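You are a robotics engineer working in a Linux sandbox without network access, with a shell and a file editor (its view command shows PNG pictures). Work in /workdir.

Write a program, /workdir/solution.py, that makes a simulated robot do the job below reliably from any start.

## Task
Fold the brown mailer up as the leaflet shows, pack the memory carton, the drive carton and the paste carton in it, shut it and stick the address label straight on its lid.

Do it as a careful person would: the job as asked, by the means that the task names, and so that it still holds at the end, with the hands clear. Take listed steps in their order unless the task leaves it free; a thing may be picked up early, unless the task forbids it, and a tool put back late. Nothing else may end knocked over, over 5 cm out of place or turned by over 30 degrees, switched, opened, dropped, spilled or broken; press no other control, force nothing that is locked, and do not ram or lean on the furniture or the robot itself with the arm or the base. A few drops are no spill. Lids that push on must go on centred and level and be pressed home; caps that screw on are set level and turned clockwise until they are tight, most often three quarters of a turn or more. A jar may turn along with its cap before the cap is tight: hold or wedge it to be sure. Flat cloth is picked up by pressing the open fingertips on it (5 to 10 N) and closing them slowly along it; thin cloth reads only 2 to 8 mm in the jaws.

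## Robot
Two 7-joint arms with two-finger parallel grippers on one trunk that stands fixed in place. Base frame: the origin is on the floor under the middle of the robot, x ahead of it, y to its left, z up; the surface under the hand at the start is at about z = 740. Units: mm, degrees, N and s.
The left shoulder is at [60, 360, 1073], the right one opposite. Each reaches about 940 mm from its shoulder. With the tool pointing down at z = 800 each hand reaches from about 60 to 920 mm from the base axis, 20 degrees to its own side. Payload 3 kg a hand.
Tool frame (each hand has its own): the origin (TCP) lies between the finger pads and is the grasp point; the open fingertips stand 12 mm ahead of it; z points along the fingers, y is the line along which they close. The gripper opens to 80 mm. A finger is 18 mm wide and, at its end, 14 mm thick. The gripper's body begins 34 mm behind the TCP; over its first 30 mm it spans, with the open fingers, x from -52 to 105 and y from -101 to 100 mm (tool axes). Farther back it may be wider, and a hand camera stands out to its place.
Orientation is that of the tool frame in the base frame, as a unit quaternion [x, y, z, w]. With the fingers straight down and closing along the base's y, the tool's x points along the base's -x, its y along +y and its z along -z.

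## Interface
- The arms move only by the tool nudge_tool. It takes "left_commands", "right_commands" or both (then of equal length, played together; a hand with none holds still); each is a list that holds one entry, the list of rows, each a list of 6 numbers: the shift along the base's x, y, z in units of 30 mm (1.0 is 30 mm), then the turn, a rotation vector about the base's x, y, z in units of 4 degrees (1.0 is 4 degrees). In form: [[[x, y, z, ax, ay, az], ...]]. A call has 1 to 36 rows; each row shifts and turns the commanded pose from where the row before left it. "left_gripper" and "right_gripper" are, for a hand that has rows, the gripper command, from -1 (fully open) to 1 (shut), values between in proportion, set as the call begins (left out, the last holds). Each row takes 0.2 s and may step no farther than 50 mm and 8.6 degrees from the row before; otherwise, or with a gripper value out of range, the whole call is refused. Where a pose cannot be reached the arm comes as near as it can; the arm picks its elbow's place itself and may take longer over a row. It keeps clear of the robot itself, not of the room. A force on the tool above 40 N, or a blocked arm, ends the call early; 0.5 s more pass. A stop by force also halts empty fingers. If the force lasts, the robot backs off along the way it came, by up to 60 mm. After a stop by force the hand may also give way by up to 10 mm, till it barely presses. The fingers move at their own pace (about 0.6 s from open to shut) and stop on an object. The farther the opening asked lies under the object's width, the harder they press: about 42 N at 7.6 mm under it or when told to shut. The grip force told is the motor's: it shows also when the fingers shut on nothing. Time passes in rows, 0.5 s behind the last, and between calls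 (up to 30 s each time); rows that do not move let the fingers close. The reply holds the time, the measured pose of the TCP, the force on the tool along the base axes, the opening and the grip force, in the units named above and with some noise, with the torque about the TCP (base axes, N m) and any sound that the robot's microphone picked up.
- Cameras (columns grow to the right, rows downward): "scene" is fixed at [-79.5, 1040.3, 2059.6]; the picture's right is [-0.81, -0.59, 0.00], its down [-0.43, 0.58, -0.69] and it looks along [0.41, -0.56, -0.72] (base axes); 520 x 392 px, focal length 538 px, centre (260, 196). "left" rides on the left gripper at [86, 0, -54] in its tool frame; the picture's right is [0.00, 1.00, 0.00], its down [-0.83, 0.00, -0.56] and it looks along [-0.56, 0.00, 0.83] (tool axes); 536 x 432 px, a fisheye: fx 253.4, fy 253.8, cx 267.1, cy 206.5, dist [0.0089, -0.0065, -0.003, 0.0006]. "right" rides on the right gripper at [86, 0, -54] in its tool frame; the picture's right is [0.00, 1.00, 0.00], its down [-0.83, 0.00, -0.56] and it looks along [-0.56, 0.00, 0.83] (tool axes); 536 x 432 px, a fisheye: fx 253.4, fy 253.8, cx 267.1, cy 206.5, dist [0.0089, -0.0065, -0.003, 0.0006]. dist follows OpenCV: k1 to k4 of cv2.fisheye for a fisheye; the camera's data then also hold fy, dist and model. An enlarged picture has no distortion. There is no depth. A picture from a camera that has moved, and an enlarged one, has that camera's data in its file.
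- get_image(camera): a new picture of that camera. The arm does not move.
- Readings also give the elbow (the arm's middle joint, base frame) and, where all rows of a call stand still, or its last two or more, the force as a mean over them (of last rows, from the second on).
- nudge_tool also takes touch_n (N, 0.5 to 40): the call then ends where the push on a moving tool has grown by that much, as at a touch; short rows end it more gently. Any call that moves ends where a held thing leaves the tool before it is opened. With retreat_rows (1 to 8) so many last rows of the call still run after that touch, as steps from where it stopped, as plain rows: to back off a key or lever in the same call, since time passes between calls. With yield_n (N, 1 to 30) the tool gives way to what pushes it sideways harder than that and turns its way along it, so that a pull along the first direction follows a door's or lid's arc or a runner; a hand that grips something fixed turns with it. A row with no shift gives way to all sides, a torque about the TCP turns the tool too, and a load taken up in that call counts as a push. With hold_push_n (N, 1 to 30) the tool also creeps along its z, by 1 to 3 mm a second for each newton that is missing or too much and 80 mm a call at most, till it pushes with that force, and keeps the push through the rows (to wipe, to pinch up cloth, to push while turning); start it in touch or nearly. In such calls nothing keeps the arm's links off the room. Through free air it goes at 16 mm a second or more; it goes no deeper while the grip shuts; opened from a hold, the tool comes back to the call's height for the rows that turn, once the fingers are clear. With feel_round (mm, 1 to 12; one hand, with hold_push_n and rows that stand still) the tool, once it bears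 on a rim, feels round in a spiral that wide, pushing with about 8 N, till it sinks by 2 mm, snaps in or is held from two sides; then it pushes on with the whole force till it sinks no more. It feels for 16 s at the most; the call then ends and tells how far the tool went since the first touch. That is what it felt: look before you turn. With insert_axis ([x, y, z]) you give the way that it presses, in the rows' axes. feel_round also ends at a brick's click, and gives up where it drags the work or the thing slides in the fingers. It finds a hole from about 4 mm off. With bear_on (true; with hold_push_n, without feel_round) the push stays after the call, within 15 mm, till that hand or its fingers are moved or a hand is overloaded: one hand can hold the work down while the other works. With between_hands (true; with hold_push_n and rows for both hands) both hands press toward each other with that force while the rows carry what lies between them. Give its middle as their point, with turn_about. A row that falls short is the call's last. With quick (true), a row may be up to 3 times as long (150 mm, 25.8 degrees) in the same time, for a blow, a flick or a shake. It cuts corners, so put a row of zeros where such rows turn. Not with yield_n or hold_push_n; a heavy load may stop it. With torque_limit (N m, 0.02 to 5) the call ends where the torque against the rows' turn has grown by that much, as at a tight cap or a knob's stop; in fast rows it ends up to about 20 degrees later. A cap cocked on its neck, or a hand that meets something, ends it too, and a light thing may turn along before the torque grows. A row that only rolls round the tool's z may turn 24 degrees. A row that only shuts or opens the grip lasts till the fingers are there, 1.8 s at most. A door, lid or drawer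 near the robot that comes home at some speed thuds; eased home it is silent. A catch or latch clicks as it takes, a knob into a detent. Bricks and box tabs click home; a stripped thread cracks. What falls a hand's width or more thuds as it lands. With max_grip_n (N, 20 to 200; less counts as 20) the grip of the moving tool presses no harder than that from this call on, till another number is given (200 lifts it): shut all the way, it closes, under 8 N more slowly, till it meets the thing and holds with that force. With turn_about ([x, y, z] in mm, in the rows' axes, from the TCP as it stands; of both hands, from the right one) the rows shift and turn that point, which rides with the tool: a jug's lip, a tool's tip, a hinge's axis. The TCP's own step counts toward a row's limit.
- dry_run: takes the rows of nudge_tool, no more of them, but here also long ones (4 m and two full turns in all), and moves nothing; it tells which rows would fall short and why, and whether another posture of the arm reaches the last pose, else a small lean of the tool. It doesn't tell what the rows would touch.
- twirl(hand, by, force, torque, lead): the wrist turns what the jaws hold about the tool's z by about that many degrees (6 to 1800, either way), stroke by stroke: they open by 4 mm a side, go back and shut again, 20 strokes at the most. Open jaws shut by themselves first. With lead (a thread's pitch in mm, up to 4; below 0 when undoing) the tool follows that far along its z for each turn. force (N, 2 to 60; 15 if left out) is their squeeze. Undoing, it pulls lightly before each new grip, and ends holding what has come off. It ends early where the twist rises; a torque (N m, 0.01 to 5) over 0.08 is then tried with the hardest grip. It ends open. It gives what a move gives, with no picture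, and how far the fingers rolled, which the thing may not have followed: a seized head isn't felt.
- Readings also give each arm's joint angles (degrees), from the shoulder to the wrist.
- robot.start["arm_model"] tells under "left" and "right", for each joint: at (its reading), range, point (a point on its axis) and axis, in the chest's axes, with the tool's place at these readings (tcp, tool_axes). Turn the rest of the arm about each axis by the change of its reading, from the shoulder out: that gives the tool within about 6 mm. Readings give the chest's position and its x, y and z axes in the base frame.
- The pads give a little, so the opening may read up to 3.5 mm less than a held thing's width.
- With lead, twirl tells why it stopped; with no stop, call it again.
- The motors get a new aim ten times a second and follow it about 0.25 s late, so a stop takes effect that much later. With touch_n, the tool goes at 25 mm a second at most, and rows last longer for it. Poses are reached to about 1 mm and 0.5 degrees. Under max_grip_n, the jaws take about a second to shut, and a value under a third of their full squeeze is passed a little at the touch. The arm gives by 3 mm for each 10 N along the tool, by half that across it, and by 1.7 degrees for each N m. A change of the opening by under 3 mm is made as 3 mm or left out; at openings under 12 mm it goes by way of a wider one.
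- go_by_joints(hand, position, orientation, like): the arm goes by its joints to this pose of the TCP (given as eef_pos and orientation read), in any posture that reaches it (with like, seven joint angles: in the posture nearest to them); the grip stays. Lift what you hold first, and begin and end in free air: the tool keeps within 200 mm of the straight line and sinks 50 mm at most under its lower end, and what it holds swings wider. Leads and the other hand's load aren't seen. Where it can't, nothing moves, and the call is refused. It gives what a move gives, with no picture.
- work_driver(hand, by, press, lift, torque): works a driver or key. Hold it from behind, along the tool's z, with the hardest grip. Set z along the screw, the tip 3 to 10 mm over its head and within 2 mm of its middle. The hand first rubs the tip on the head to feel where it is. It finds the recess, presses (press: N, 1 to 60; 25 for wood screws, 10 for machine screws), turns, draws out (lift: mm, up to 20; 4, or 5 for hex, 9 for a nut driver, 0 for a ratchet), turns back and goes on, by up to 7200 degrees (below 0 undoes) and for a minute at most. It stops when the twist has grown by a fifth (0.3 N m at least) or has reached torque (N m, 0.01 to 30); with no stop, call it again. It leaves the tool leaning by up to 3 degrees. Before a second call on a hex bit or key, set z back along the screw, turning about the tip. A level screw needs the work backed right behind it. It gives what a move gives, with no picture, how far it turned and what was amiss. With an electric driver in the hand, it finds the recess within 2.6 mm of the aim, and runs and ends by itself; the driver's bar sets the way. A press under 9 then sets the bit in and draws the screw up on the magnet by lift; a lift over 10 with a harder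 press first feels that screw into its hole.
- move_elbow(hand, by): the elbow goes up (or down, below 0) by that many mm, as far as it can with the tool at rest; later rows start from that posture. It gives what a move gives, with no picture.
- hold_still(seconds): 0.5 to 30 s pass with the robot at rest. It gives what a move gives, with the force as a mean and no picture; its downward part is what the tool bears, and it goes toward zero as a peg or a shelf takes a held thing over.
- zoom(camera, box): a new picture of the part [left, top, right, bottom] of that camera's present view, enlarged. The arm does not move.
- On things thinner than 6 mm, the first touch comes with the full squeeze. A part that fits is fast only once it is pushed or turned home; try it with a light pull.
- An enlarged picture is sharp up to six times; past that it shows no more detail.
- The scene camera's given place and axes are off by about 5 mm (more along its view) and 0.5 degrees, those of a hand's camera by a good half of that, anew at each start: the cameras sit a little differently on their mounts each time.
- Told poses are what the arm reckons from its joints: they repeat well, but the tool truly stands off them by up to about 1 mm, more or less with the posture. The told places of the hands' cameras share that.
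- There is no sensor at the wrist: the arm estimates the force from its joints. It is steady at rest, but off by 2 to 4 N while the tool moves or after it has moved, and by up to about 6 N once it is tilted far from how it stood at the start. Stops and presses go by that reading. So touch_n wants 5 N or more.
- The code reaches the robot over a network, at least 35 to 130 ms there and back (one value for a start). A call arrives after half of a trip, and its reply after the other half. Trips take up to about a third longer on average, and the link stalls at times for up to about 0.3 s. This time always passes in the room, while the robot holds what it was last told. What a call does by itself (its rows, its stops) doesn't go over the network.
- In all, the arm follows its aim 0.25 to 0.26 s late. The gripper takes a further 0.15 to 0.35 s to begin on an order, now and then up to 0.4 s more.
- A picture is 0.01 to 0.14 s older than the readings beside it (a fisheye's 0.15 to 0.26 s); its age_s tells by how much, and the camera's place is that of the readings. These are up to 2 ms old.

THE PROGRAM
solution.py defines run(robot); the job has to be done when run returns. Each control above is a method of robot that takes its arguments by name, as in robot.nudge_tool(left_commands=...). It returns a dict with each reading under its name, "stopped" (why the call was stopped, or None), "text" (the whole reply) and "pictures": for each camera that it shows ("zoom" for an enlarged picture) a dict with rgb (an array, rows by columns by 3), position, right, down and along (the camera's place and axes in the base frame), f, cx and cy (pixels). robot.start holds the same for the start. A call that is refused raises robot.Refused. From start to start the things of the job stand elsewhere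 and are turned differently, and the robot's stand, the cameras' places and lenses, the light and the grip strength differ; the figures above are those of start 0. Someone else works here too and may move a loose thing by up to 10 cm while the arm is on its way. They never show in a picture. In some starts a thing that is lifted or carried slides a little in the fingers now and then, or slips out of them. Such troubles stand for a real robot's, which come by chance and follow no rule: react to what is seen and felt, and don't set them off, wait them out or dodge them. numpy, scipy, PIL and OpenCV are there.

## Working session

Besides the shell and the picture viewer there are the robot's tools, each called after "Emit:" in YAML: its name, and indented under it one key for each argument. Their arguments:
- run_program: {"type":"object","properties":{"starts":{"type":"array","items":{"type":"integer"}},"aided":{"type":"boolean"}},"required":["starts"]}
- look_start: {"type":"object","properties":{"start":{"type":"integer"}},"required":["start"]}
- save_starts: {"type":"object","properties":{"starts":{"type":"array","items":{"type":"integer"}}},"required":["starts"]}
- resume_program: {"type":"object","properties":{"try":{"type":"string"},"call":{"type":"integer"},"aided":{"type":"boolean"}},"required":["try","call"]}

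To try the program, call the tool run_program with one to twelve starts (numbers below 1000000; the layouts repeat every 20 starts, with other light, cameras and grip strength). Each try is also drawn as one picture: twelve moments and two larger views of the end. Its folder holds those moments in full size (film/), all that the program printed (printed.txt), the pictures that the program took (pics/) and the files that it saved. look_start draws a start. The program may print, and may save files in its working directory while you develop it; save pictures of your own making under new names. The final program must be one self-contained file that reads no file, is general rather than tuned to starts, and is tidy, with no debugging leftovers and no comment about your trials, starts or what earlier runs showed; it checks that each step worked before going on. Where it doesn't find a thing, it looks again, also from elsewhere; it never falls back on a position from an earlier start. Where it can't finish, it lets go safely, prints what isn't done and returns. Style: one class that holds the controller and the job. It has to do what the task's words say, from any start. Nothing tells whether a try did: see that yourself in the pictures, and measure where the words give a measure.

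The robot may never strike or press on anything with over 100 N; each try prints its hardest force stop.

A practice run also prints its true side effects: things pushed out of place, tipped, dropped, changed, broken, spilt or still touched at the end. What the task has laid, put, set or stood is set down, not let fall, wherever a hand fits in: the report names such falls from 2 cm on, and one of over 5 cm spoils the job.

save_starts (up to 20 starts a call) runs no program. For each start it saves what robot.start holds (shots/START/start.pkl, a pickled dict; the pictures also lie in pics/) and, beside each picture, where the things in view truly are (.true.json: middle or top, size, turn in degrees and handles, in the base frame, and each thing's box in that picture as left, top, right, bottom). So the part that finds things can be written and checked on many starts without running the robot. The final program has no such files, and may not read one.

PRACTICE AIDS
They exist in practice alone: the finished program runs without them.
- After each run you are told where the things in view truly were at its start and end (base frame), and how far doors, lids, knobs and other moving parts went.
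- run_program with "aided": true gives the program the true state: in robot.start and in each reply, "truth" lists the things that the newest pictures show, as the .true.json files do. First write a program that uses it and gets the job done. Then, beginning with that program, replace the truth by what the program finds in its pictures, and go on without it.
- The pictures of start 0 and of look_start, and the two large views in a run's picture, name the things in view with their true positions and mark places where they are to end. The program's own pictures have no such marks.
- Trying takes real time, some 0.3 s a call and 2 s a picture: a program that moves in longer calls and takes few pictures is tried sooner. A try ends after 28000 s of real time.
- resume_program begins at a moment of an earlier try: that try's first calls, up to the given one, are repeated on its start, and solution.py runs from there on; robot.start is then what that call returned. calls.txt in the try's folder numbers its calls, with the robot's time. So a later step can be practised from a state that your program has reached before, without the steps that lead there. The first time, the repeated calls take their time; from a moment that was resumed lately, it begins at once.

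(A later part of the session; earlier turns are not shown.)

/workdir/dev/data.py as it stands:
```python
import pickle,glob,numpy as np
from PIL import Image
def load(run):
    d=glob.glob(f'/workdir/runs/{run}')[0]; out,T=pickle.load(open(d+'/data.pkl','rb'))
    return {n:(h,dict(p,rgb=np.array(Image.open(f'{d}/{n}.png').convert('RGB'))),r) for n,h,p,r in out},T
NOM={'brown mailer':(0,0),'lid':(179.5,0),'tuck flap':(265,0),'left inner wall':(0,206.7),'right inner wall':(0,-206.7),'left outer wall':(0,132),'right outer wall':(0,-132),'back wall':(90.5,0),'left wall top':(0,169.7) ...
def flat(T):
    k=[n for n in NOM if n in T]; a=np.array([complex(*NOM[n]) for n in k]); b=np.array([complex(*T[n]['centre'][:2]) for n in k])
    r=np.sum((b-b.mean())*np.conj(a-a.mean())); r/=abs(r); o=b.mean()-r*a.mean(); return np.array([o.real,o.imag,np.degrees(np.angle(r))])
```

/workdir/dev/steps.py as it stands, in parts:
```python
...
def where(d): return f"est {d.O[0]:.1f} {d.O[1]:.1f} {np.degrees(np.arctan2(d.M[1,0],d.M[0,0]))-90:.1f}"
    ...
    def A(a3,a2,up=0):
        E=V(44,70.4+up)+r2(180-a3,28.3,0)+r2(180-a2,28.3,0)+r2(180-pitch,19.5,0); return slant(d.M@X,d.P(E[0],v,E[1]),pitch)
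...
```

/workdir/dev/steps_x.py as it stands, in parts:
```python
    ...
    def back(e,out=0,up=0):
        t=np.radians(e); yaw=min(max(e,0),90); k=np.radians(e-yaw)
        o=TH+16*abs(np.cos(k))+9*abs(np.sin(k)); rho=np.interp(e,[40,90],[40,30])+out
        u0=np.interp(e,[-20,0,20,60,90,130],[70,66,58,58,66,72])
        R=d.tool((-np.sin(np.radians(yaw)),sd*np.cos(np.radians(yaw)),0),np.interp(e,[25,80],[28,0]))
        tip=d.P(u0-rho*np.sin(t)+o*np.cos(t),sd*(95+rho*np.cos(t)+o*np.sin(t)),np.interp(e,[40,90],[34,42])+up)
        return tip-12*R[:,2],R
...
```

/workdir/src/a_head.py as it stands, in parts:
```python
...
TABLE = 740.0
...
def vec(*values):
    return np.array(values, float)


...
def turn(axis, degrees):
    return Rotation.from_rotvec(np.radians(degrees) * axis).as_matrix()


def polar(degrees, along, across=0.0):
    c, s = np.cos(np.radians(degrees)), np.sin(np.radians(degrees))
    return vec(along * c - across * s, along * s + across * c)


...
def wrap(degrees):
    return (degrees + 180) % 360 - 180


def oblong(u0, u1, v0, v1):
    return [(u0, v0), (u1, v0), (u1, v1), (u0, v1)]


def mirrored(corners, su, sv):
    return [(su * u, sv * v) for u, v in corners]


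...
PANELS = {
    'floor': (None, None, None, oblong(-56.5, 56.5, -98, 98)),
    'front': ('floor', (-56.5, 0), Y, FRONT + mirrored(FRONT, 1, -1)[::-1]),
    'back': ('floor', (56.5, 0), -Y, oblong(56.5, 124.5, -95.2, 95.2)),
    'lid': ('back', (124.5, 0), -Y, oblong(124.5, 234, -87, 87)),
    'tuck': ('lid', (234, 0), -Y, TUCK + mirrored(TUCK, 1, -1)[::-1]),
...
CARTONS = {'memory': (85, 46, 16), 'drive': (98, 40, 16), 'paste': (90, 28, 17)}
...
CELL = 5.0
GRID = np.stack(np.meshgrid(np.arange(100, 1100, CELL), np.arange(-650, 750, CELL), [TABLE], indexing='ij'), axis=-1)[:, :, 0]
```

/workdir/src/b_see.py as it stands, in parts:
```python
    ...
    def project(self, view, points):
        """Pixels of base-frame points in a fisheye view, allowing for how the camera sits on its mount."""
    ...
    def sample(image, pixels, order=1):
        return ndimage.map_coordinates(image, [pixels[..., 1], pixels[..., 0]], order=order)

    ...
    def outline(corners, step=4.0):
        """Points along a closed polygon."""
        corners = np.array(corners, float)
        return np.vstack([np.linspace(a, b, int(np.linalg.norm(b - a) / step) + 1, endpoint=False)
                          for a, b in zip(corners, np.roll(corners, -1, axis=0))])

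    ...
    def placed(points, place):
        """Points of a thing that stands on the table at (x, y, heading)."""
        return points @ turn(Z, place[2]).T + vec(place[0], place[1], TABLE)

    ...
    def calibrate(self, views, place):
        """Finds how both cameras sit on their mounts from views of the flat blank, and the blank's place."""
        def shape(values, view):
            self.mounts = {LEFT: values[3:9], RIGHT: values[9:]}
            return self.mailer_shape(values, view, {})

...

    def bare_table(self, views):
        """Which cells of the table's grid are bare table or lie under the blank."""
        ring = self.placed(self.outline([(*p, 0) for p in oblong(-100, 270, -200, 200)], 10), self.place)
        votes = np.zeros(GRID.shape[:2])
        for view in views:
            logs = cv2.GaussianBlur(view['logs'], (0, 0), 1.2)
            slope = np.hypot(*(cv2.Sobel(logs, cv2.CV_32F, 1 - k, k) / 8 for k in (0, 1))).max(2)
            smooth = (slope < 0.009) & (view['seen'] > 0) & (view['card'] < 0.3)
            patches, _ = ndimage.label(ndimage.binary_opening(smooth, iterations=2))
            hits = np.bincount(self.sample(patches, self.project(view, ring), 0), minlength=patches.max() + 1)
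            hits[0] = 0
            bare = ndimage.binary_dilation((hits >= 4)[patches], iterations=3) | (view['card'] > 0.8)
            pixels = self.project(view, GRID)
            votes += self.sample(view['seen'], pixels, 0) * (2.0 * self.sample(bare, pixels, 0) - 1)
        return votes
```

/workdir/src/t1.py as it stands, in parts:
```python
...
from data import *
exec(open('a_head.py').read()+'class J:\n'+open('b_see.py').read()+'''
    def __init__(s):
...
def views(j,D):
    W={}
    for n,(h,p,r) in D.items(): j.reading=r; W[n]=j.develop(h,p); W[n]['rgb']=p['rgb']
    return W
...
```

View /tmp/z.png

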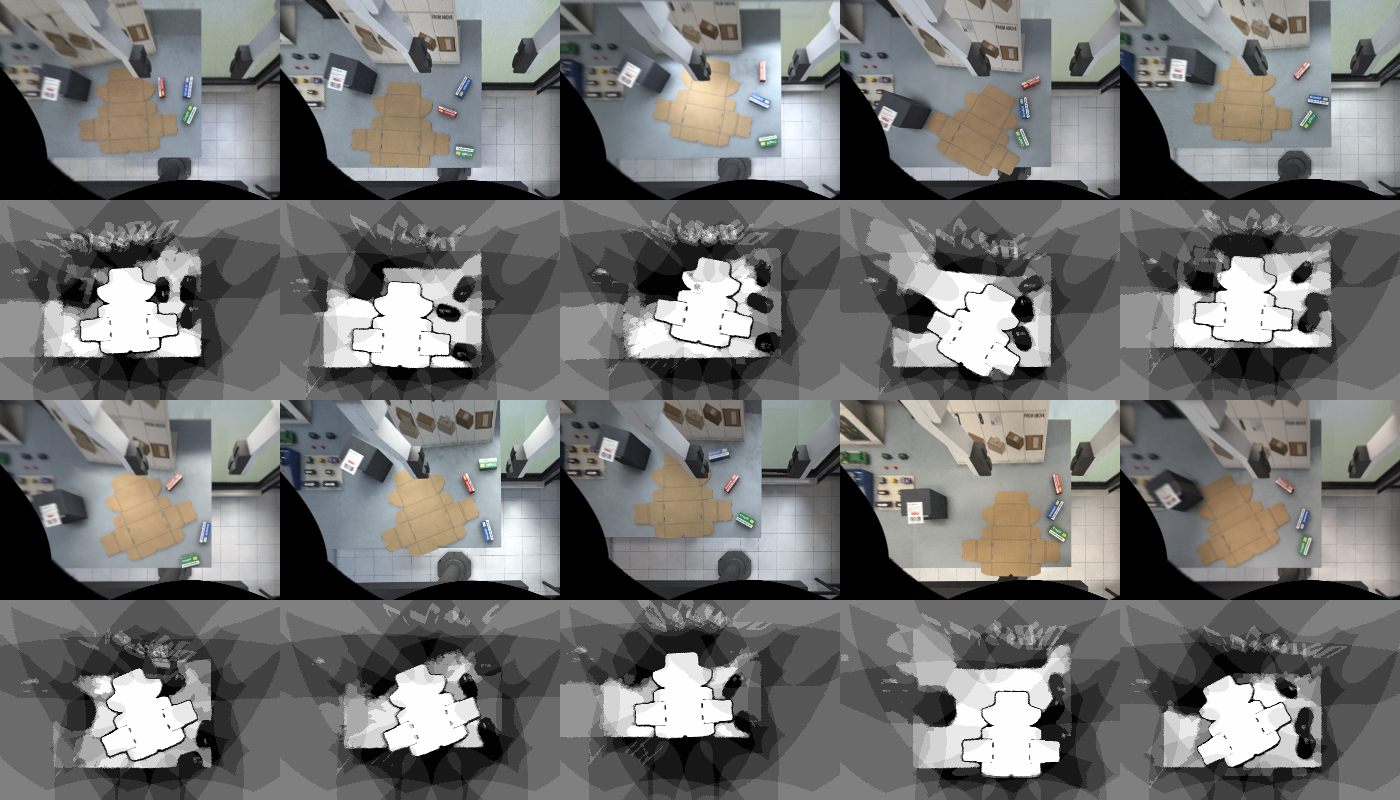

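```bash
cd /workdir/src; python3 - <<'E'
s=open('b_see.py').read()
a=s.index("    def bare_table(")
s=s[:a]+'''    def map_table(self, views):
        """Finds the table's near and right edges and where the bare table ends at the back."""
        ring = self.placed(self.outline([(*p, 0) for p in oblong(-100, 270, -200, 200)], 10), self.place)
        votes = np.zeros(GRID.shape[:2])
        for view in views:
            logs = cv2.GaussianBlur(view['logs'], (0, 0), 1.2)
            slope = np.hypot(*(cv2.Sobel(logs, cv2.CV_32F, 1 - k, k) / 8 for k in (0, 1))).max(2)
            smooth = (slope < 0.015) & (view['seen'] > 0) & (view['card'] < 0.3)
            patches, _ = ndimage.label(ndimage.binary_opening(smooth, iterations=2))
            hits = np.bincount(self.sample(patches, self.project(view, ring), 0), minlength=patches.max() + 1)
            hits[0] = 0
            bare = ndimage.binary_dilation((hits >= 4)[patches], iterations=3)
            pixels = self.project(view, GRID)
            votes += self.sample(view['seen'], pixels, 0) * (3.0 * self.sample(bare, pixels, 0) - 2)
        bare = ndimage.binary_opening(votes > 0, iterations=2)
        things = np.vstack([self.carton_rim(name, place) for name, place in self.cartons.items()]
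                           + [self.placed(self.rims['floor'], self.place)])
        self.near_edge = min([things[:, 0].min(), *GRID[bare.sum(1) > 12, 0, 0]])
        self.right_edge = min([things[:, 1].min(), *GRID[0, bare.sum(0) > 12, 1]])
        things = np.vstack([things, self.feeder_rim(), *(self.placed(rim, self.place) for rim in self.rims.values())])
        bare[tuple(np.clip((things - GRID[0, 0])[:, :2] // CELL, 0, np.subtract(bare.shape, 1)).astype(int).T)] = True
        ends = ndimage.grey_closing(np.where(bare, GRID[..., 0], 0).max(0), 30)
        self.back = np.column_stack([ends, GRID[0, :, 1:]])[ends > things[:, 0].mean()][::2]

    def carton_rim(self, name, place, room=0):
        length, width, _ = CARTONS[name]
        return self.placed(self.outline([(*p, 0) for p in oblong(-length / 2, length / 2, -width / 2 - room, width / 2 + room)], 12), place)

    def feeder_rim(self):
        half = [(-43, 30), (-19, 30), (-19, 60), (100, 60)]
        return self.placed(self.outline([(*p, 0) for p in half + mirrored(half, 1, -1)[::-1]], 12), self.label)
'''
open('b_see.py','w').write(s)
E
cat > c_plan.py <<'E'

    # ---- Room to work ----

    @staticmethod
    def zone(polygons):
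        """Distance to a set of polygons in the mailer's frame, below zero inside, on a raster of 2 mm."""
        free = np.ones((600, 600), np.uint8)
        for polygon in polygons:
            cv2.fillPoly(free, [np.round(np.array(polygon) / 2 + 300).astype(np.int32)], 0)
        return 2 * (ndimage.distance_transform_edt(free) - ndimage.distance_transform_edt(1 - free))

    @staticmethod
    def gaps(zone, points, places):
        """Distances from base-frame points to a zone, with the mailer at each of the places."""
        offsets = (points[:, 0] - places[..., :1]) + 1j * (points[:, 1] - places[..., 1:2])
        local = offsets * np.exp(-1j * np.radians(places[..., 2:]))
        return zone[tuple(np.clip(part / 2 + 300.5, 0, 599).astype(int) for part in (local.imag, local.real))]

    def route(self, goals, bulge):
        """Places that the blank passes on its way to each goal."""
        shares = np.linspace(0, 1, 13)[1:, None]
        change = goals[..., None, :] - self.place
        change[..., 2] = wrap(change[..., 2])
        return self.place + shares * change + np.sin(np.pi * shares) * vec(*bulge, 0)

    def plan(self):
        """Chooses where to fold the blank, its way there, and new places for cartons that are in the way."""
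        blank, hands, fingers, lid = (self.zone(polygons) for polygons in (BLANK, BLANK + HANDS, BLANK + FINGERS, [BESIDE_LID]))
        goals = np.stack(np.meshgrid(np.arange(400, 601, 10.0), np.arange(-160, 261, 10.0), np.arange(-20, 31, 5.0)), -1).reshape(-1, 3)
        feeder = self.feeder_rim()

        def lack(gap, wanted):
            return np.maximum(wanted - gap, 0) / 5

        costs = (((goals - WORK_PLACE) / (40, 110, 15)) ** 2).sum(1)
        costs += lack(self.gaps(hands, feeder, goals).min(1), 18) ** 2 + lack(self.gaps(hands, self.back, goals).min(1), 5) ** 2
        for corner in oblong(-70, 30, -235, 235):
            spots = goals[:, :2] + polar(goals[:, 2], *corner).T
            costs += lack(spots[:, 0] - self.near_edge, 0) ** 2 + lack(spots[:, 1] - self.right_edge, 15) ** 2
        goals, costs = goals[np.argsort(costs)[:1500]], np.sort(costs)[:1500]
        in_way = {name: (self.gaps(fingers, self.carton_rim(name, place), goals).min(1) < 7)
                  | (self.gaps(lid, place[None], goals)[:, 0] < 0) for name, place in self.cartons.items()}
        options = []
        for bulge in [(0, 0)] + [polar(angle, size) for size in (35, 70, 110) for angle in range(0, 360, 45)]:
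            routes = self.route(goals, bulge)
            total = costs + np.hypot(*bulge) / 40 + lack(routes[..., 0].min(1) - self.near_edge, 35) ** 2
            for points, wanted in ((feeder, 8), (self.back, 0)):
                wanted = min(wanted, self.gaps(blank, points, self.place).min())
                total += lack(self.gaps(blank, points, routes).min((1, 2)), wanted) ** 2
            moved = {name: in_way[name] | (self.gaps(blank, self.carton_rim(name, place), routes).min((1, 2)) < 5)
                     for name, place in self.cartons.items()}
            total += 1.5 * sum(moved.values())
            options += [(total[k], routes[k], [name for name in moved if moved[name][k]]) for k in np.argsort(total)[:300]]
        options.sort(key=lambda option: option[0])
        for cost, route, names in options[:1] + options[1:40:3] + options[40:3000:25]:
            places = dict(self.cartons)
            for name in names:
                places[name] = self.parking(name, places, route, blank, fingers, lid)
                if places[name] is None:
                    break
            else:
                return route, {name: places[name] for name in names}, cost
        raise RuntimeError('there is no room to fold the mailer')

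    def parking(self, name, places, route, blank, fingers, lid):
        """The nearest place where a carton is out of the way and easy to pick up again, or None."""
        spots = GRID[::2, ::2].reshape(-1, 3)
        reach = np.linalg.norm(spots[:, :2] - RIGHT_SHOULDER, axis=1)
        keep = (reach > 260) & (reach < 770) & (self.gaps(lid, spots, route[-1]) > 8) & (self.gaps(fingers, spots, route[-1]) > 20)
        keep &= ((spots - vec(*route[-1, :2], TABLE)) @ turn(Z, route[-1, 2]))[:, 1] < -120
        keep &= spots[:, 0] < np.interp(spots[:, 1], self.back[:, 1], ndimage.minimum_filter1d(self.back[:, 0], 21)) - 70
        spots, best = spots[keep & (spots[:, 0] > self.near_edge) & (spots[:, 1] > self.right_edge)], (np.inf, None)
        for heading in range(0, 180, 30):
            rims, rooms = (spots[:, None] + self.carton_rim(name, (0, 0, heading), room) * (1, 1, 0) for room in (0, 22))

            def gap(zone, where, points=rims):
                return self.gaps(zone, points.reshape(-1, 3), where).reshape(len(where), *points.shape[:2]).min((0, 2))

            free = (rims[..., 0].min(1) > self.near_edge + 5) & (rims[..., 1].min(1) > self.right_edge + 5)
            free &= (gap(fingers, route[-1:]) > 12) & (gap(blank, np.vstack([self.place, route])) > 12)
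            for other, place in places.items():
                if other != name:
                    length, width, _ = CARTONS[other]
                    local = abs((rooms - vec(*place[:2], TABLE)) @ turn(Z, place[2]))
                    free &= np.maximum(local[..., 0] - length / 2, local[..., 1] - width / 2).min(1) > 14
            costs = np.linalg.norm(spots[:, :2] - places[name][:2], axis=1) + abs(wrap(2 * (heading - places[name][2]))) / 6
            if free.any() and costs[free].min() < best[0]:
                best = costs[free].min(), vec(*spots[free][costs[free].argmin(), :2], heading)
        return best[1]
E
cat >> a_head.py <<'E'
RIGHT_SHOULDER = vec(60, -360)
WORK_PLACE = vec(485, 40, 0)
# In the mailer's frame: the blank, where the hands' bodies and the fingers come down to the height of the
# feeder and of a carton, and where the upright lid keeps a hand from a carton.
BLANK = [panel[3] for panel in PANELS.values()]
HANDS = [oblong(-200, 190, -200, 198), oblong(-200, 104, -275, 272), oblong(-110, 56, -362, 362)]
FINGERS = [oblong(70, 102, -176, 0), oblong(175, 207, -175, 0), oblong(-14, 14, -278, 0)]
BESIDE_LID = oblong(-20, 130, -258, 0)

E
sed -i "s/open('b_see.py').read()+'''/open('b_see.py').read()+open('c_plan.py').read()+'''/" t1.py
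cat > t5.py <<'E'
from t1 import *
from PIL import ImageDraw
import sys
ims=[]
for run in sys.argv[1:]:
    D,T=load(run); j=J(); W=views(j,D); names=('a_l','a_r','b_l','b_r','c_l','c_r'); A=[W[n] for n in names]
    j.place,ag=j.calibrate(A,flat(T)); j.cartons={n:vec(*T[n+' carton']['centre'][:2],T[n+' carton']['yaw']) for n in CARTONS}
    t=T['address label']; j.label=vec(*t['centre'][:2],t['yaw']+90); j.map_table(A); t0=time.time()
    try: route,parks,cost=j.plan()
    except RuntimeError: route,parks,cost=j.place[None],{},-1
    print(run,j.place.round(),'->',route[-1],(route[5]-(j.place+route[-1])/2).round(),parks,round(cost,1),round(j.near_edge),round(j.right_edge),round(time.time()-t0,1))
    sc=2.7; ys,xs=np.meshgrid(520-np.arange(380)*sc,950-np.arange(290)*sc); P=np.stack([xs,ys,xs*0+740],-1)
    px=j.project(A[1],P); im=Image.fromarray(cv2.remap(A[1]['rgb'],px[...,0].astype('f'),px[...,1].astype('f'),1)); d=ImageDraw.Draw(im)
    Q=lambda p:[((520-q[1])/sc,(950-q[0])/sc) for q in p]
    d.line(Q(j.back),fill='red'); d.line(Q([(j.near_edge,520),(j.near_edge,j.right_edge),(950,j.right_edge)]),fill='red'); d.polygon(Q(j.feeder_rim()),outline='yellow')
    for polys,c in ((BLANK,'blue'),(HANDS,'cyan'),(FINGERS+[BESIDE_LID],'magenta')):
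        for p in polys: d.polygon(Q(j.placed(np.array([(*q,0) for q in p]),route[-1])),outline=c)
    for n,p in parks.items(): d.polygon(Q(j.carton_rim(n,p)),outline='white'); d.line(Q([p,j.cartons[n]]),fill='white')
    ims.append(np.array(im))
while len(ims)%5: ims.append(ims[0]*0)
Image.fromarray(np.vstack([np.hstack(ims[k:k+5]) for k in range(0,len(ims),5)])).save('/tmp/z.png')
E
python3 t5.py $(cd ../runs; ls -d 072*)
```

```text
072_start100 [460. 103.   4.] -> [460.  20.  -0.] [0. 0. 0.] {'memory': array([ 360., -200.,   90.]), 'paste': array([ 730., -110.,   30.])} 3.5 315 -255 4.2
072_start101 [387. 141.  -3.] -> [430.  90.  10.] [ 0.  0. -0.] {'paste': array([680., -90.,  60.])} 4.3 260 -260 3.8
072_start102 [507.  30. -11.] -> [470.   0.  -5.] [0. 0. 0.] {} 0.4 300 -360 3.7
072_start103 [384.  81. -30.] -> [420.  10.  10.] [0. 0. 0.] {'memory': array([ 390., -270.,    0.]), 'drive': array([ 550., -240.,   30.])} 6.2 260 -305 4.3
072_start104 [517. 129.  -4.] -> [480.  40.  -0.] [0. 0. 0.] {'memory': array([ 430., -260.,  150.])} 1.5 360 -310 3.9
072_start105 [457.   1.  23.] -> [440.  20.  20.] [0. 0. 0.] {} 3.1 260 -310 4.0
072_start106 [476. -13.  22.] -> [470.  30.   5.] [ 0. -0.  0.] {} 0.3 355 -337 4.1
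072_start107 [536. 127.   3.] -> [480. 160.   0.] [0. 0. 0.] {} 1.2 410 -255 4.2
072_start108 [ 342. -109.   -1.] -> [450. -70.  20.] [0. 0. 0.] {'memory': array([ 660., -240.,   60.]), 'drive': array([ 540., -370.,    0.])} 6.7 260 -400 4.0
072_start109 [430. 127.  28.] -> [430.  70.  20.] [0. 0. 0.] {'drive': array([ 480., -220.,  150.])} 5.3 260 -650 5.4
```

View /tmp/z.png

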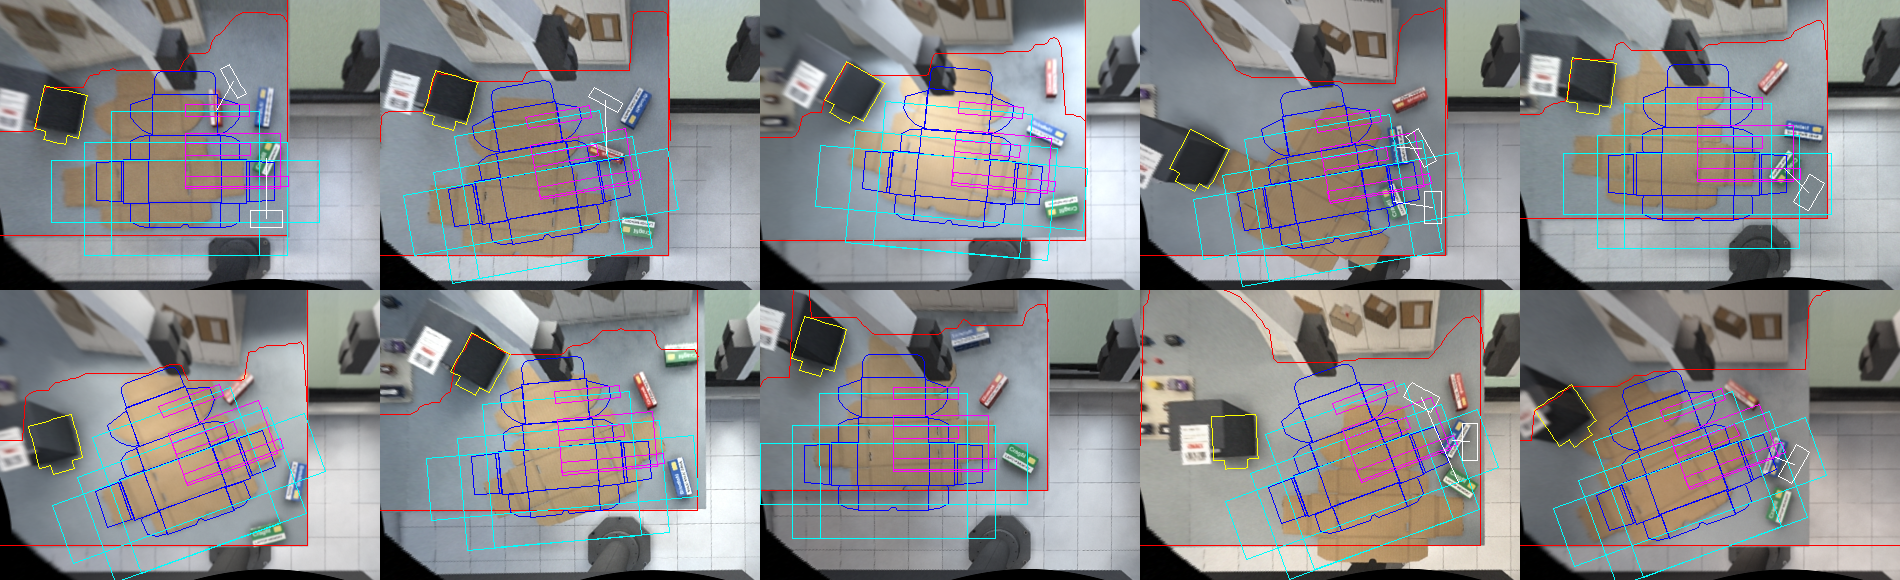

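```bash
cd /workdir; cat runs/*/printed.txt | grep -o "\(stopped in.*\|row [0-9].*\|rows [0-9].*\|heard.*\|the [a-z]* hand.*\)" | sed 's/[0-9.-]\+/N/g' | cut -c1-260 | sort | uniq -c | sort -rn | head -30; grep -h '!!' runs/0[3-7]*/printed.txt | sed 's/[0-9.-]\+/N/g' | sort | uniq -c | sort -rn | head -12; tail -3 runs/071_start11/calls.txt | cut -c1-300
```

```text
     22 row N (row N: the arm would meet the other arm; short by N mm and N degrees)
     16 stopped in row N (left hand): the force 
     15 stopped in row N (left hand): the force on the tool passed its limit a 
     10 stopped in row N (left hand): the force on the tool passed its limit at N N (th
      6 stopped in row N (left hand): the force on the tool passed its limit at N N (the readings are from after the stop); the commanded pose is now the measured one
      4 stopped in row N (right hand): the force on the tool passed its limit  
      4 heard: click, click
      3 stopped in row N (right hand): the force on the tool passed its limit at N N (the readings are from after the stop); the commanded pose is now the measured one
      3 stopped in row N (left hand): the force on the tool changed by as much 
      3 row N (row N: joint N, N at its end (N is at the shoulder); short by N mm and N degrees; another posture of the arm reaches the last pose)
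      2 stopped in row N (right hand): the held thing left the tool; the commanded pose is now the measured one
      2 stopped in row N (left hand): the force on the tool passed its limit at N N (the readings are from after the stop); the']
      2 stopped in row N (left hand): the force on the tool passed its limit a stopped in row N (left hand): the force on the tool passed its limit at N N (the readings are from after the stop); the commanded pose is now the measured one
      2 row N, N, N, N, N, N (row N: joint N, N at its end (N is at the shoulder); short by N mm and N degrees; another posture of the arm reaches the last pose)
      2 row N, N, N, N (row N: joint N, N at its end (N is at the shoulder); short by N mm and N degrees; another posture of the arm reaches the last pose)
      2 heard: click, click']
      1 stopped in row N (right hand): the held thing left the tool; the commanded pose is now the measured one']
      1 stopped in row N (right hand): the held thing left the tool; the comma 
      1 stopped in row N (right hand): the force on the tool passed its limit  stopped in row N (right hand): the force on the tool passed its limit at N N (the readings are from after the stop); the commanded pose is now the measured one
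      1 stopped in row N (right hand): the force on the tool changed by as much as was asked; the commanded pose now lies on the row's line, as far along as the tool got
      1 stopped in row N (right hand): the force
      1 stopped in row N (right hand): the forc
      1 stopped in row N (left hand): the held thing left the tool; the commanded pose is now the measured one
      1 stopped in row N (left hand): the held thing left the tool; the comman 
      1 stopped in row N (left hand): the force on the tool passed its limit a stops so far: N, the hardest at N N
      1 stopped in row N (left hand): the force on the tool passed its limit  
      1 stopped in row N (left hand): the force on the tool changed by as much as was asked; the commanded pose now lies on the row's line, as far along as the tool got
      1 row N: joint N, N, N at its end (N is at the shoulder); short by N mm and N degrees)
      1 row N: joint N, N at its end (N is at the shoulder); short by N mm and N degrees)
      1 row N, N, N, N, N (row N: joint N, N at its end (N is at the shoulder); short by N mm and N degrees; another posture of the arm reaches the last pose)
     38   !! N right err N N 
     34   !! N left err N N 
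      1   !! N right err N N rm can: row N (row N: the arm would meet the other arm; short by N mm and N degrees)
      1   !! N right err N N heard: click, click
      1   !! N right err N N  arm can: row N (row N: the arm would meet the other arm; short by N mm and N degrees)
      1   !! N left err N N w N (row N: joint N, N at its end (N is at the shoulder); short by N mm and N degrees)
      1   !! N left err N N heard: click, click
      1   !! N left err N N er arm; short by N mm and N degrees) / the left forearm leant on something, up to N N
      1   !! N left err N N (row N: joint N, N, N at its end (N is at the shoulder); short by N mm and N degrees)
354 589.8 s nudge_tool
355 591.2 s nudge_tool
356 591.2 s get_image
```

```bash
cd /workdir; cat runs/063_start11/printed.txt | cut -c1-170 | sed 's/ LBE.*|/ |/' | head -60; echo; cat runs/068_start11/printed.txt | cut -c1-220 | sed 's/BW=.* L=/L=/; s/R[A-Z]*=[0-9]* //g' | head -30
```

```text
[2] seat t274 l(-5.1,94.8,45.0) F(-6,4,21) w9 j-69,20 BW=88 FW=86 LFE=90 LIW=120 LOW=90 LWT=60 L=10 RBE=86 RFE=90 RLW=3 | M [481, 74, 741] -90 t0  
    NEW ["left joints allow a turn about the tool's z of: [290.0, -40.0]"]
  !! 3 left err 2.9 0.4 heard: click, click
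[3] open13 t276 l(-5.1,93.2,38.4) F(-4,-1,29) w13 j-72,22 BW=89 FW=88 LFE=90 LIW=90 LOW=90 LWT=91 L=9 RBE=86 RFE=90 RLW=2 | M [481, 74, 741] -90 t0  heard: click, click
    NEW ['heard: click, click']
[4] open30 t278 l(-5.2,93.4,38.8) F(-1,-1,-1) w30 j-72,22 BW=89 FW=88 LFE=90 LIW=90 LOW=90 LWT=90 L=9 RBE=86 RFE=90 RLW=2 | M [481, 74, 742] -90 t0  
[5] eased t279 l(-5.0,93.5,38.7) F(1,-3,10) w30 j-75,23 BW=89 FW=88 LFE=90 LIW=90 LOW=90 LWT=90 L=9 RBE=86 RFE=90 RLW=2 | M [481, 74, 741] -90 t0  
  !! 6 left err 5.7 0.2 
[6] open t281 l(-5.6,93.5,39.1) F(-1,0,-1) w40 j-76,23 BW=89 FW=88 LFE=90 LIW=90 LOW=90 LWT=90 L=9 RBE=86 RFE=90 RLW=2 | M [481, 74, 742] -90 t0  
  !! 7 left err 4.6 0.0 
[7] up t282 l(-5.4,95.9,105.2) F(-2,1,-1) w40 j-60,27 BW=89 FW=88 LFE=90 LIW=90 LOW=90 LWT=90 L=9 RBE=86 RFE=90 RLW=2 | M [481, 74, 742] -90 t0  
[12] left corner t290 l(50.5,83.9,169.3) F(-2,-0,-2) w3 j-56,29 BW=89 LFE=90 LIW=90 LLW=2 LOW=90 LWT=90 L=7 RBE=86 RFE=90 | M [485, 74, 742] -91 t0  
  !! 13 right err 2.6 1.3 
[15] seated t295 l(61.6,83.2,169.6) F(-2,1,9) w3 j-50,34 BW=90 LFE=90 LIW=90 LOW=90 LWT=90 RBE=86 RFE=90 RLW=17 | M [484, 73, 742] -90 t0  
  !! 16 right err 3.6 1.2 
[16] unfold t298 r(99.1,-132.2,147.7) F(0,-1,0) w44 j24,17 BW=90 LFE=90 LIW=90 LOW=90 LWT=90 RBE=86 RFE=90 RLW=-19 | M [487, 71, 742] -88 t0  
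[17] off t299 r(61.7,-180.2,185.5) F(3,0,-0) w44 j27,21 BW=90 LFE=90 LIW=90 LOW=90 LWT=90 RBE=86 RLW=2 | M [484, 72, 742] -90 t0  
dz0.6 e-0.7,-0.7 F8 r1.2
[25] lift t312 r(-0.9,-233.7,61.4) F(-1,-4,1) w0 j14,20 LIW=90 LOW=90 LWT=90 RBE=86 RFE=90 RIW=30 RLW=2 RWT=15 | M [485, 76, 741] -90 t0  
[29] lift2 t318 r(-0.2,-225.0,65.8) F(0,-3,3) w0 j14,20 LIW=90 LOW=90 LWT=90 RBE=86 RFE=90 RIW=37 RLW=2 ROW=4 RWT=14 | M [485, 75, 741] -90 t0  
[30] arc t320 r(0.2,-160.9,69.2) F(-0,-1,2) w0 j12,24 LIW=90 LOW=90 LWT=90 RBE=86 RFE=90 RIW=106 RLW=2 ROW=2 RWT=12 | M [485, 75, 741] -90 t0  
[32] free t323 r(-0.3,-235.0,84.7) F(1,1,0) w0 j11,22 LIW=90 LOW=90 LWT=90 RBE=86 RFE=90 RIW=56 RLW=2 | M [485, 75, 742] -90 t0  
[34] insert t326 r(-0.4,-194.1,53.2) F(1,-1,0) w45 j87,10 LIW=90 LOW=90 LWT=90 RBE=86 RFE=90 RIW=56 RLW=2 | M [485, 75, 742] -90 t0  
[36] grasp t329 r(-0.3,-195.6,53.4) F(1,-2,2) w3 j86,10 LIW=90 LOW=90 LWT=90 RBE=86 RFE=90 RIW=62 RLW=2 ROW=2 RWT=3 | M [484, 75, 742] -90 t0  
[37] carry50 t331 r(-0.3,-137.9,111.6) F(2,-4,4) w3 j3,29 LIW=90 LOW=90 LWT=90 RBE=86 RFE=90 RIW=48 RLW=2 ROW=51 RWT=2 | M [484, 75, 742] -90 t0  
[38] carry t333 r(-0.3,-75.2,123.3) F(2,-4,3) w3 j-4,52 BW=89 FW=88 LWT=90 RBE=90 RFE=90 RIW=28 RLW=2 ROW=90 | M [484, 75, 741] -90 t0  
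[42] rest t342 r(-0.1,-135.9,158.9) F(2,2,1) w58 j-1,31 LIW=90 LOW=90 LWT=90 RBE=86 RFE=90 RIW=44 RLW=2 ROW=48 | M [484, 75, 742] -90 t0  
CALL 42
[44] s1 t347 r(-6.1,-137.8,67.4) F(3,-3,4) w59 j111,41 LIW=90 LOW=90 LWT=90 RBE=87 RFE=90 RIW=90 RLW=2 ROW=65 RWT=6 | M [484, 74, 741] -90 t0  
[45] s2 t348 r(-6.5,-92.6,76.4) F(1,-2,0) w58 j103,25 BW=89 FW=88 LWT=89 RBE=90 RFE=90 RIW=80 RLW=2 ROW=90 RWT=5 | M [484, 74, 741] -90 t0  
[46] s3 t350 r(-5.8,-74.4,71.4) F(1,-8,6) w60 j57,16 BW=89 FW=88 LWT=89 RBE=90 RFE=90 RIW=95 RLW=2 ROW=90 RWT=7 | M [484, 75, 741] -90 t0  
[47] s5 t351 r(-5.8,-79.3,50.6) F(0,-4,5) w41 j42,22 BW=89 FW=88 LWT=89 RBE=90 RFE=90 RIW=128 RLW=2 ROW=90 RWT=9 | M [485, 77, 741] -91 t0  
[48] s6 t353 r(-5.8,-88.9,47.6) F(4,-8,6) w21 j44,21 BW=89 FW=88 LWT=89 RBE=90 RFE=90 RIW=135 RLW=2 ROW=90 RWT=25 | M [485, 76, 741] -91 t0  
  STOP 49 stopped in row 3 (right hand): the held thing left the tool; the commanded pose is now the measured one
[49] pinch t354 r(-6.6,-95.1,45.6) F(0,-4,4) w12 j44,21 BW=89 FW=88 LWT=89 RBE=90 RFE=90 RIW=129 RLW=2 ROW=90 RWT=43 | M [484, 75, 742] -90 t0 stopped in row 3 (right han

    NEW ["right joints allow a turn about the tool's z of: [120.0, -290.0]", 'stopped in row 3 (right hand): the held thing left the tool; the commanded pose is now the m
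[50] seat t356 r(-6.3,-96.5,44.6) F(-3,-8,19) w9 j44,20 BW=89 FW=88 LWT=89 RBE=90 RFE=90 RIW=122 RLW=2 ROW=90 RWT=58 | M [484, 75, 742] -90 t0  
  !! 51 right err 3.6 0.3 heard: click, click
[51] open13 t357 r(-6.4,-94.1,38.3) F(-5,-5,25) w15 j45,20 BW=89 FW=89 LWT=89 RBE=90 RFE=90 RIW=90 RLW=2 ROW=90 RWT=91 | M [484, 75, 742] -90 t0  heard: click, click
    NEW ['heard: click, click']
[52] open30 t360 r(-6.9,-95.2,38.9) F(0,1,1) w30 j44,20 BW=90 FW=89 LWT=89 RBE=90 RFE=90 RIW=90 RLW=2 ROW=90 RWT=89 | M [484, 73, 742] -90 t0  
[53] eased t361 r(-6.6,-94.9,38.9) F(-0,-1,7) w30 j45,20 BW=90 FW=89 LWT=89 RBE=90 RFE=90 RIW=90 RLW=2 ROW=90 RWT=89 | M [484, 73, 742] -90 t0  
  !! 54 right err 5.9 0.2 
[54] open t363 r(-6.8,-94.7,39.0) F(1,-1,0) w40 j45,20 BW=90 FW=89 LWT=89 RBE=90 RFE=90 RIW=90 RLW=2 ROW=90 RWT=89 | M [484, 73, 742] -90 t0  
  !! 55 right err 3.9 0.0 
[55] up t364 r(-7.3,-95.6,105.2) F(-0,1,-1) w40 j34,26 BW=90 FW=89 LWT=89 RBE=90 RFE=90 RIW=90 RLW=2 ROW=90 RWT=89 | M [484, 73, 742] -90 t0  
  !! 56 left err 2.8 0.2 
[58] end t366 l(61.1,137.7,210.3) F(-2,-0,-2) w50 j-45,43 BW=90 FW=89 RBE=90 RFE=90 RIW=90 RLW=2 ROW=90 RWT=89 | M [484, 73, 741] -90 t0  
[59]  t372 l(61.1,137.8,210.6) F(-1,1,0) w50 j-44,43 BW=90 FW=89 RBE=90 RFE=90 RIW=90 RLW=2 ROW=90 RWT=89 | M [484, 73, 741] -90 t0  

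[5] rolled t487 r(16.2,-80.1,189.4) F(2,-6,14) w2 j154,103 L=8 TF=75 | M [484, 73, 747] -90 t6  
[7] on tuck t490 l(50.9,15.3,173.1) F(1,2,-2) w64 j-18,104 L=2 TF=77 | M [484, 73, 743] -90 t2  
  !! 9 right err 4.7 1.0 
[9] off t494 r(-3.7,-151.6,190.7) F(3,-2,-0) w13 j151,114 L=5 TF=62 | M [485, 72, 741] -90 t0  
[10] forked t496 l(47.2,14.0,151.3) F(-2,1,5) w65 j-19,103 L=7 TF=103 | M [485, 72, 741] -90 t0  
[12] a50 t500 l(-2.4,14.2,126.4) F(0,0,3) w65 j-41,55 L=36 TF=111 | M [482, 73, 741] -90 t0  
[13] narrow t502 l(0.2,14.5,123.6) F(-1,-1,4) w54 j-42,53 L=35 TF=127 | M [478, 73, 741] -90 t0  
[14] a27 t504 l(-14.8,14.3,100.9) F(-1,0,6) w54 j-68,32 L=56 TF=128 | M [478, 73, 741] -89 t0  
[16] wide t505 l(-28.5,14.5,95.2) F(-2,0,2) w80 j-73,33 L=58 TF=106 | M [475, 73, 741] -90 t0  
[17] down t506 l(-30.8,14.6,85.8) F(-1,0,4) w80 j-60,40 L=84 TF=95 | M [475, 73, 741] -90 t0  
    NEW ["left joints allow a turn about the tool's z of: [200.0, -140.0]"]
[18] lifted t507 l(-31.2,15.3,124.5) F(-0,1,-1) w80 j-54,44 L=84 TF=95 | M [475, 73, 741] -90 t0  
[19]  t510 l(-31.3,14.8,124.4) F(-0,1,-1) w80 j-54,44 L=84 TF=95 | M [475, 73, 741] -90 t0  
[22] press t514 l(-36.3,0.2,79.7) F(-4,4,15) w0 j-61,40 L=92 TF=88 | M [475, 73, 741] -90 t0  
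  !! 23 left err 5.0 0.2 
[23] shut t516 l(-36.9,0.6,154.8) F(-0,0,-1) w0 j-50,47 L=92 TF=88 | M [475, 73, 741] -90 t0  
[24]  t521 l(-36.9,0.6,154.4) F(-1,-0,-0) w0 j-50,47 L=92 TF=88 | M [475, 73, 741] -90 t0  
CALL 24
[26] posture t528 l(121.5,318.0,212.7) F(-1,1,1) w0 j105,25 L=92 | M [475, 73, 741] -90 t0  
[-26.9, 3.4, 22.4, 139.4, 104.8, 25.3, -40.3]
[28] in t531 l(178.7,284.3,92.6) F(-1,1,0) w48 j126,21 | M [475, 73, 741] -90 t0  
[29] grip t533 l(179.0,284.9,96.6) F(-4,2,7) w0 j126,21 | M [475, 73, 741] -90 t0  
[31] peeled t537 l(173.2,287.4,223.0) F(-1,0,-0) w0 j103,18 L=92 | M [475, 73, 741] -90 t0  
{'name': 'address label', 'centre': [679.0, 344.0, 929.0], 'size': [60.0, 85.0, 0.0], 'yaw': -119.0, 'tilt': 46, 'foot_top_z': [899.0, 959.0]}
CALL 33
Traceback (most recent call last):
```

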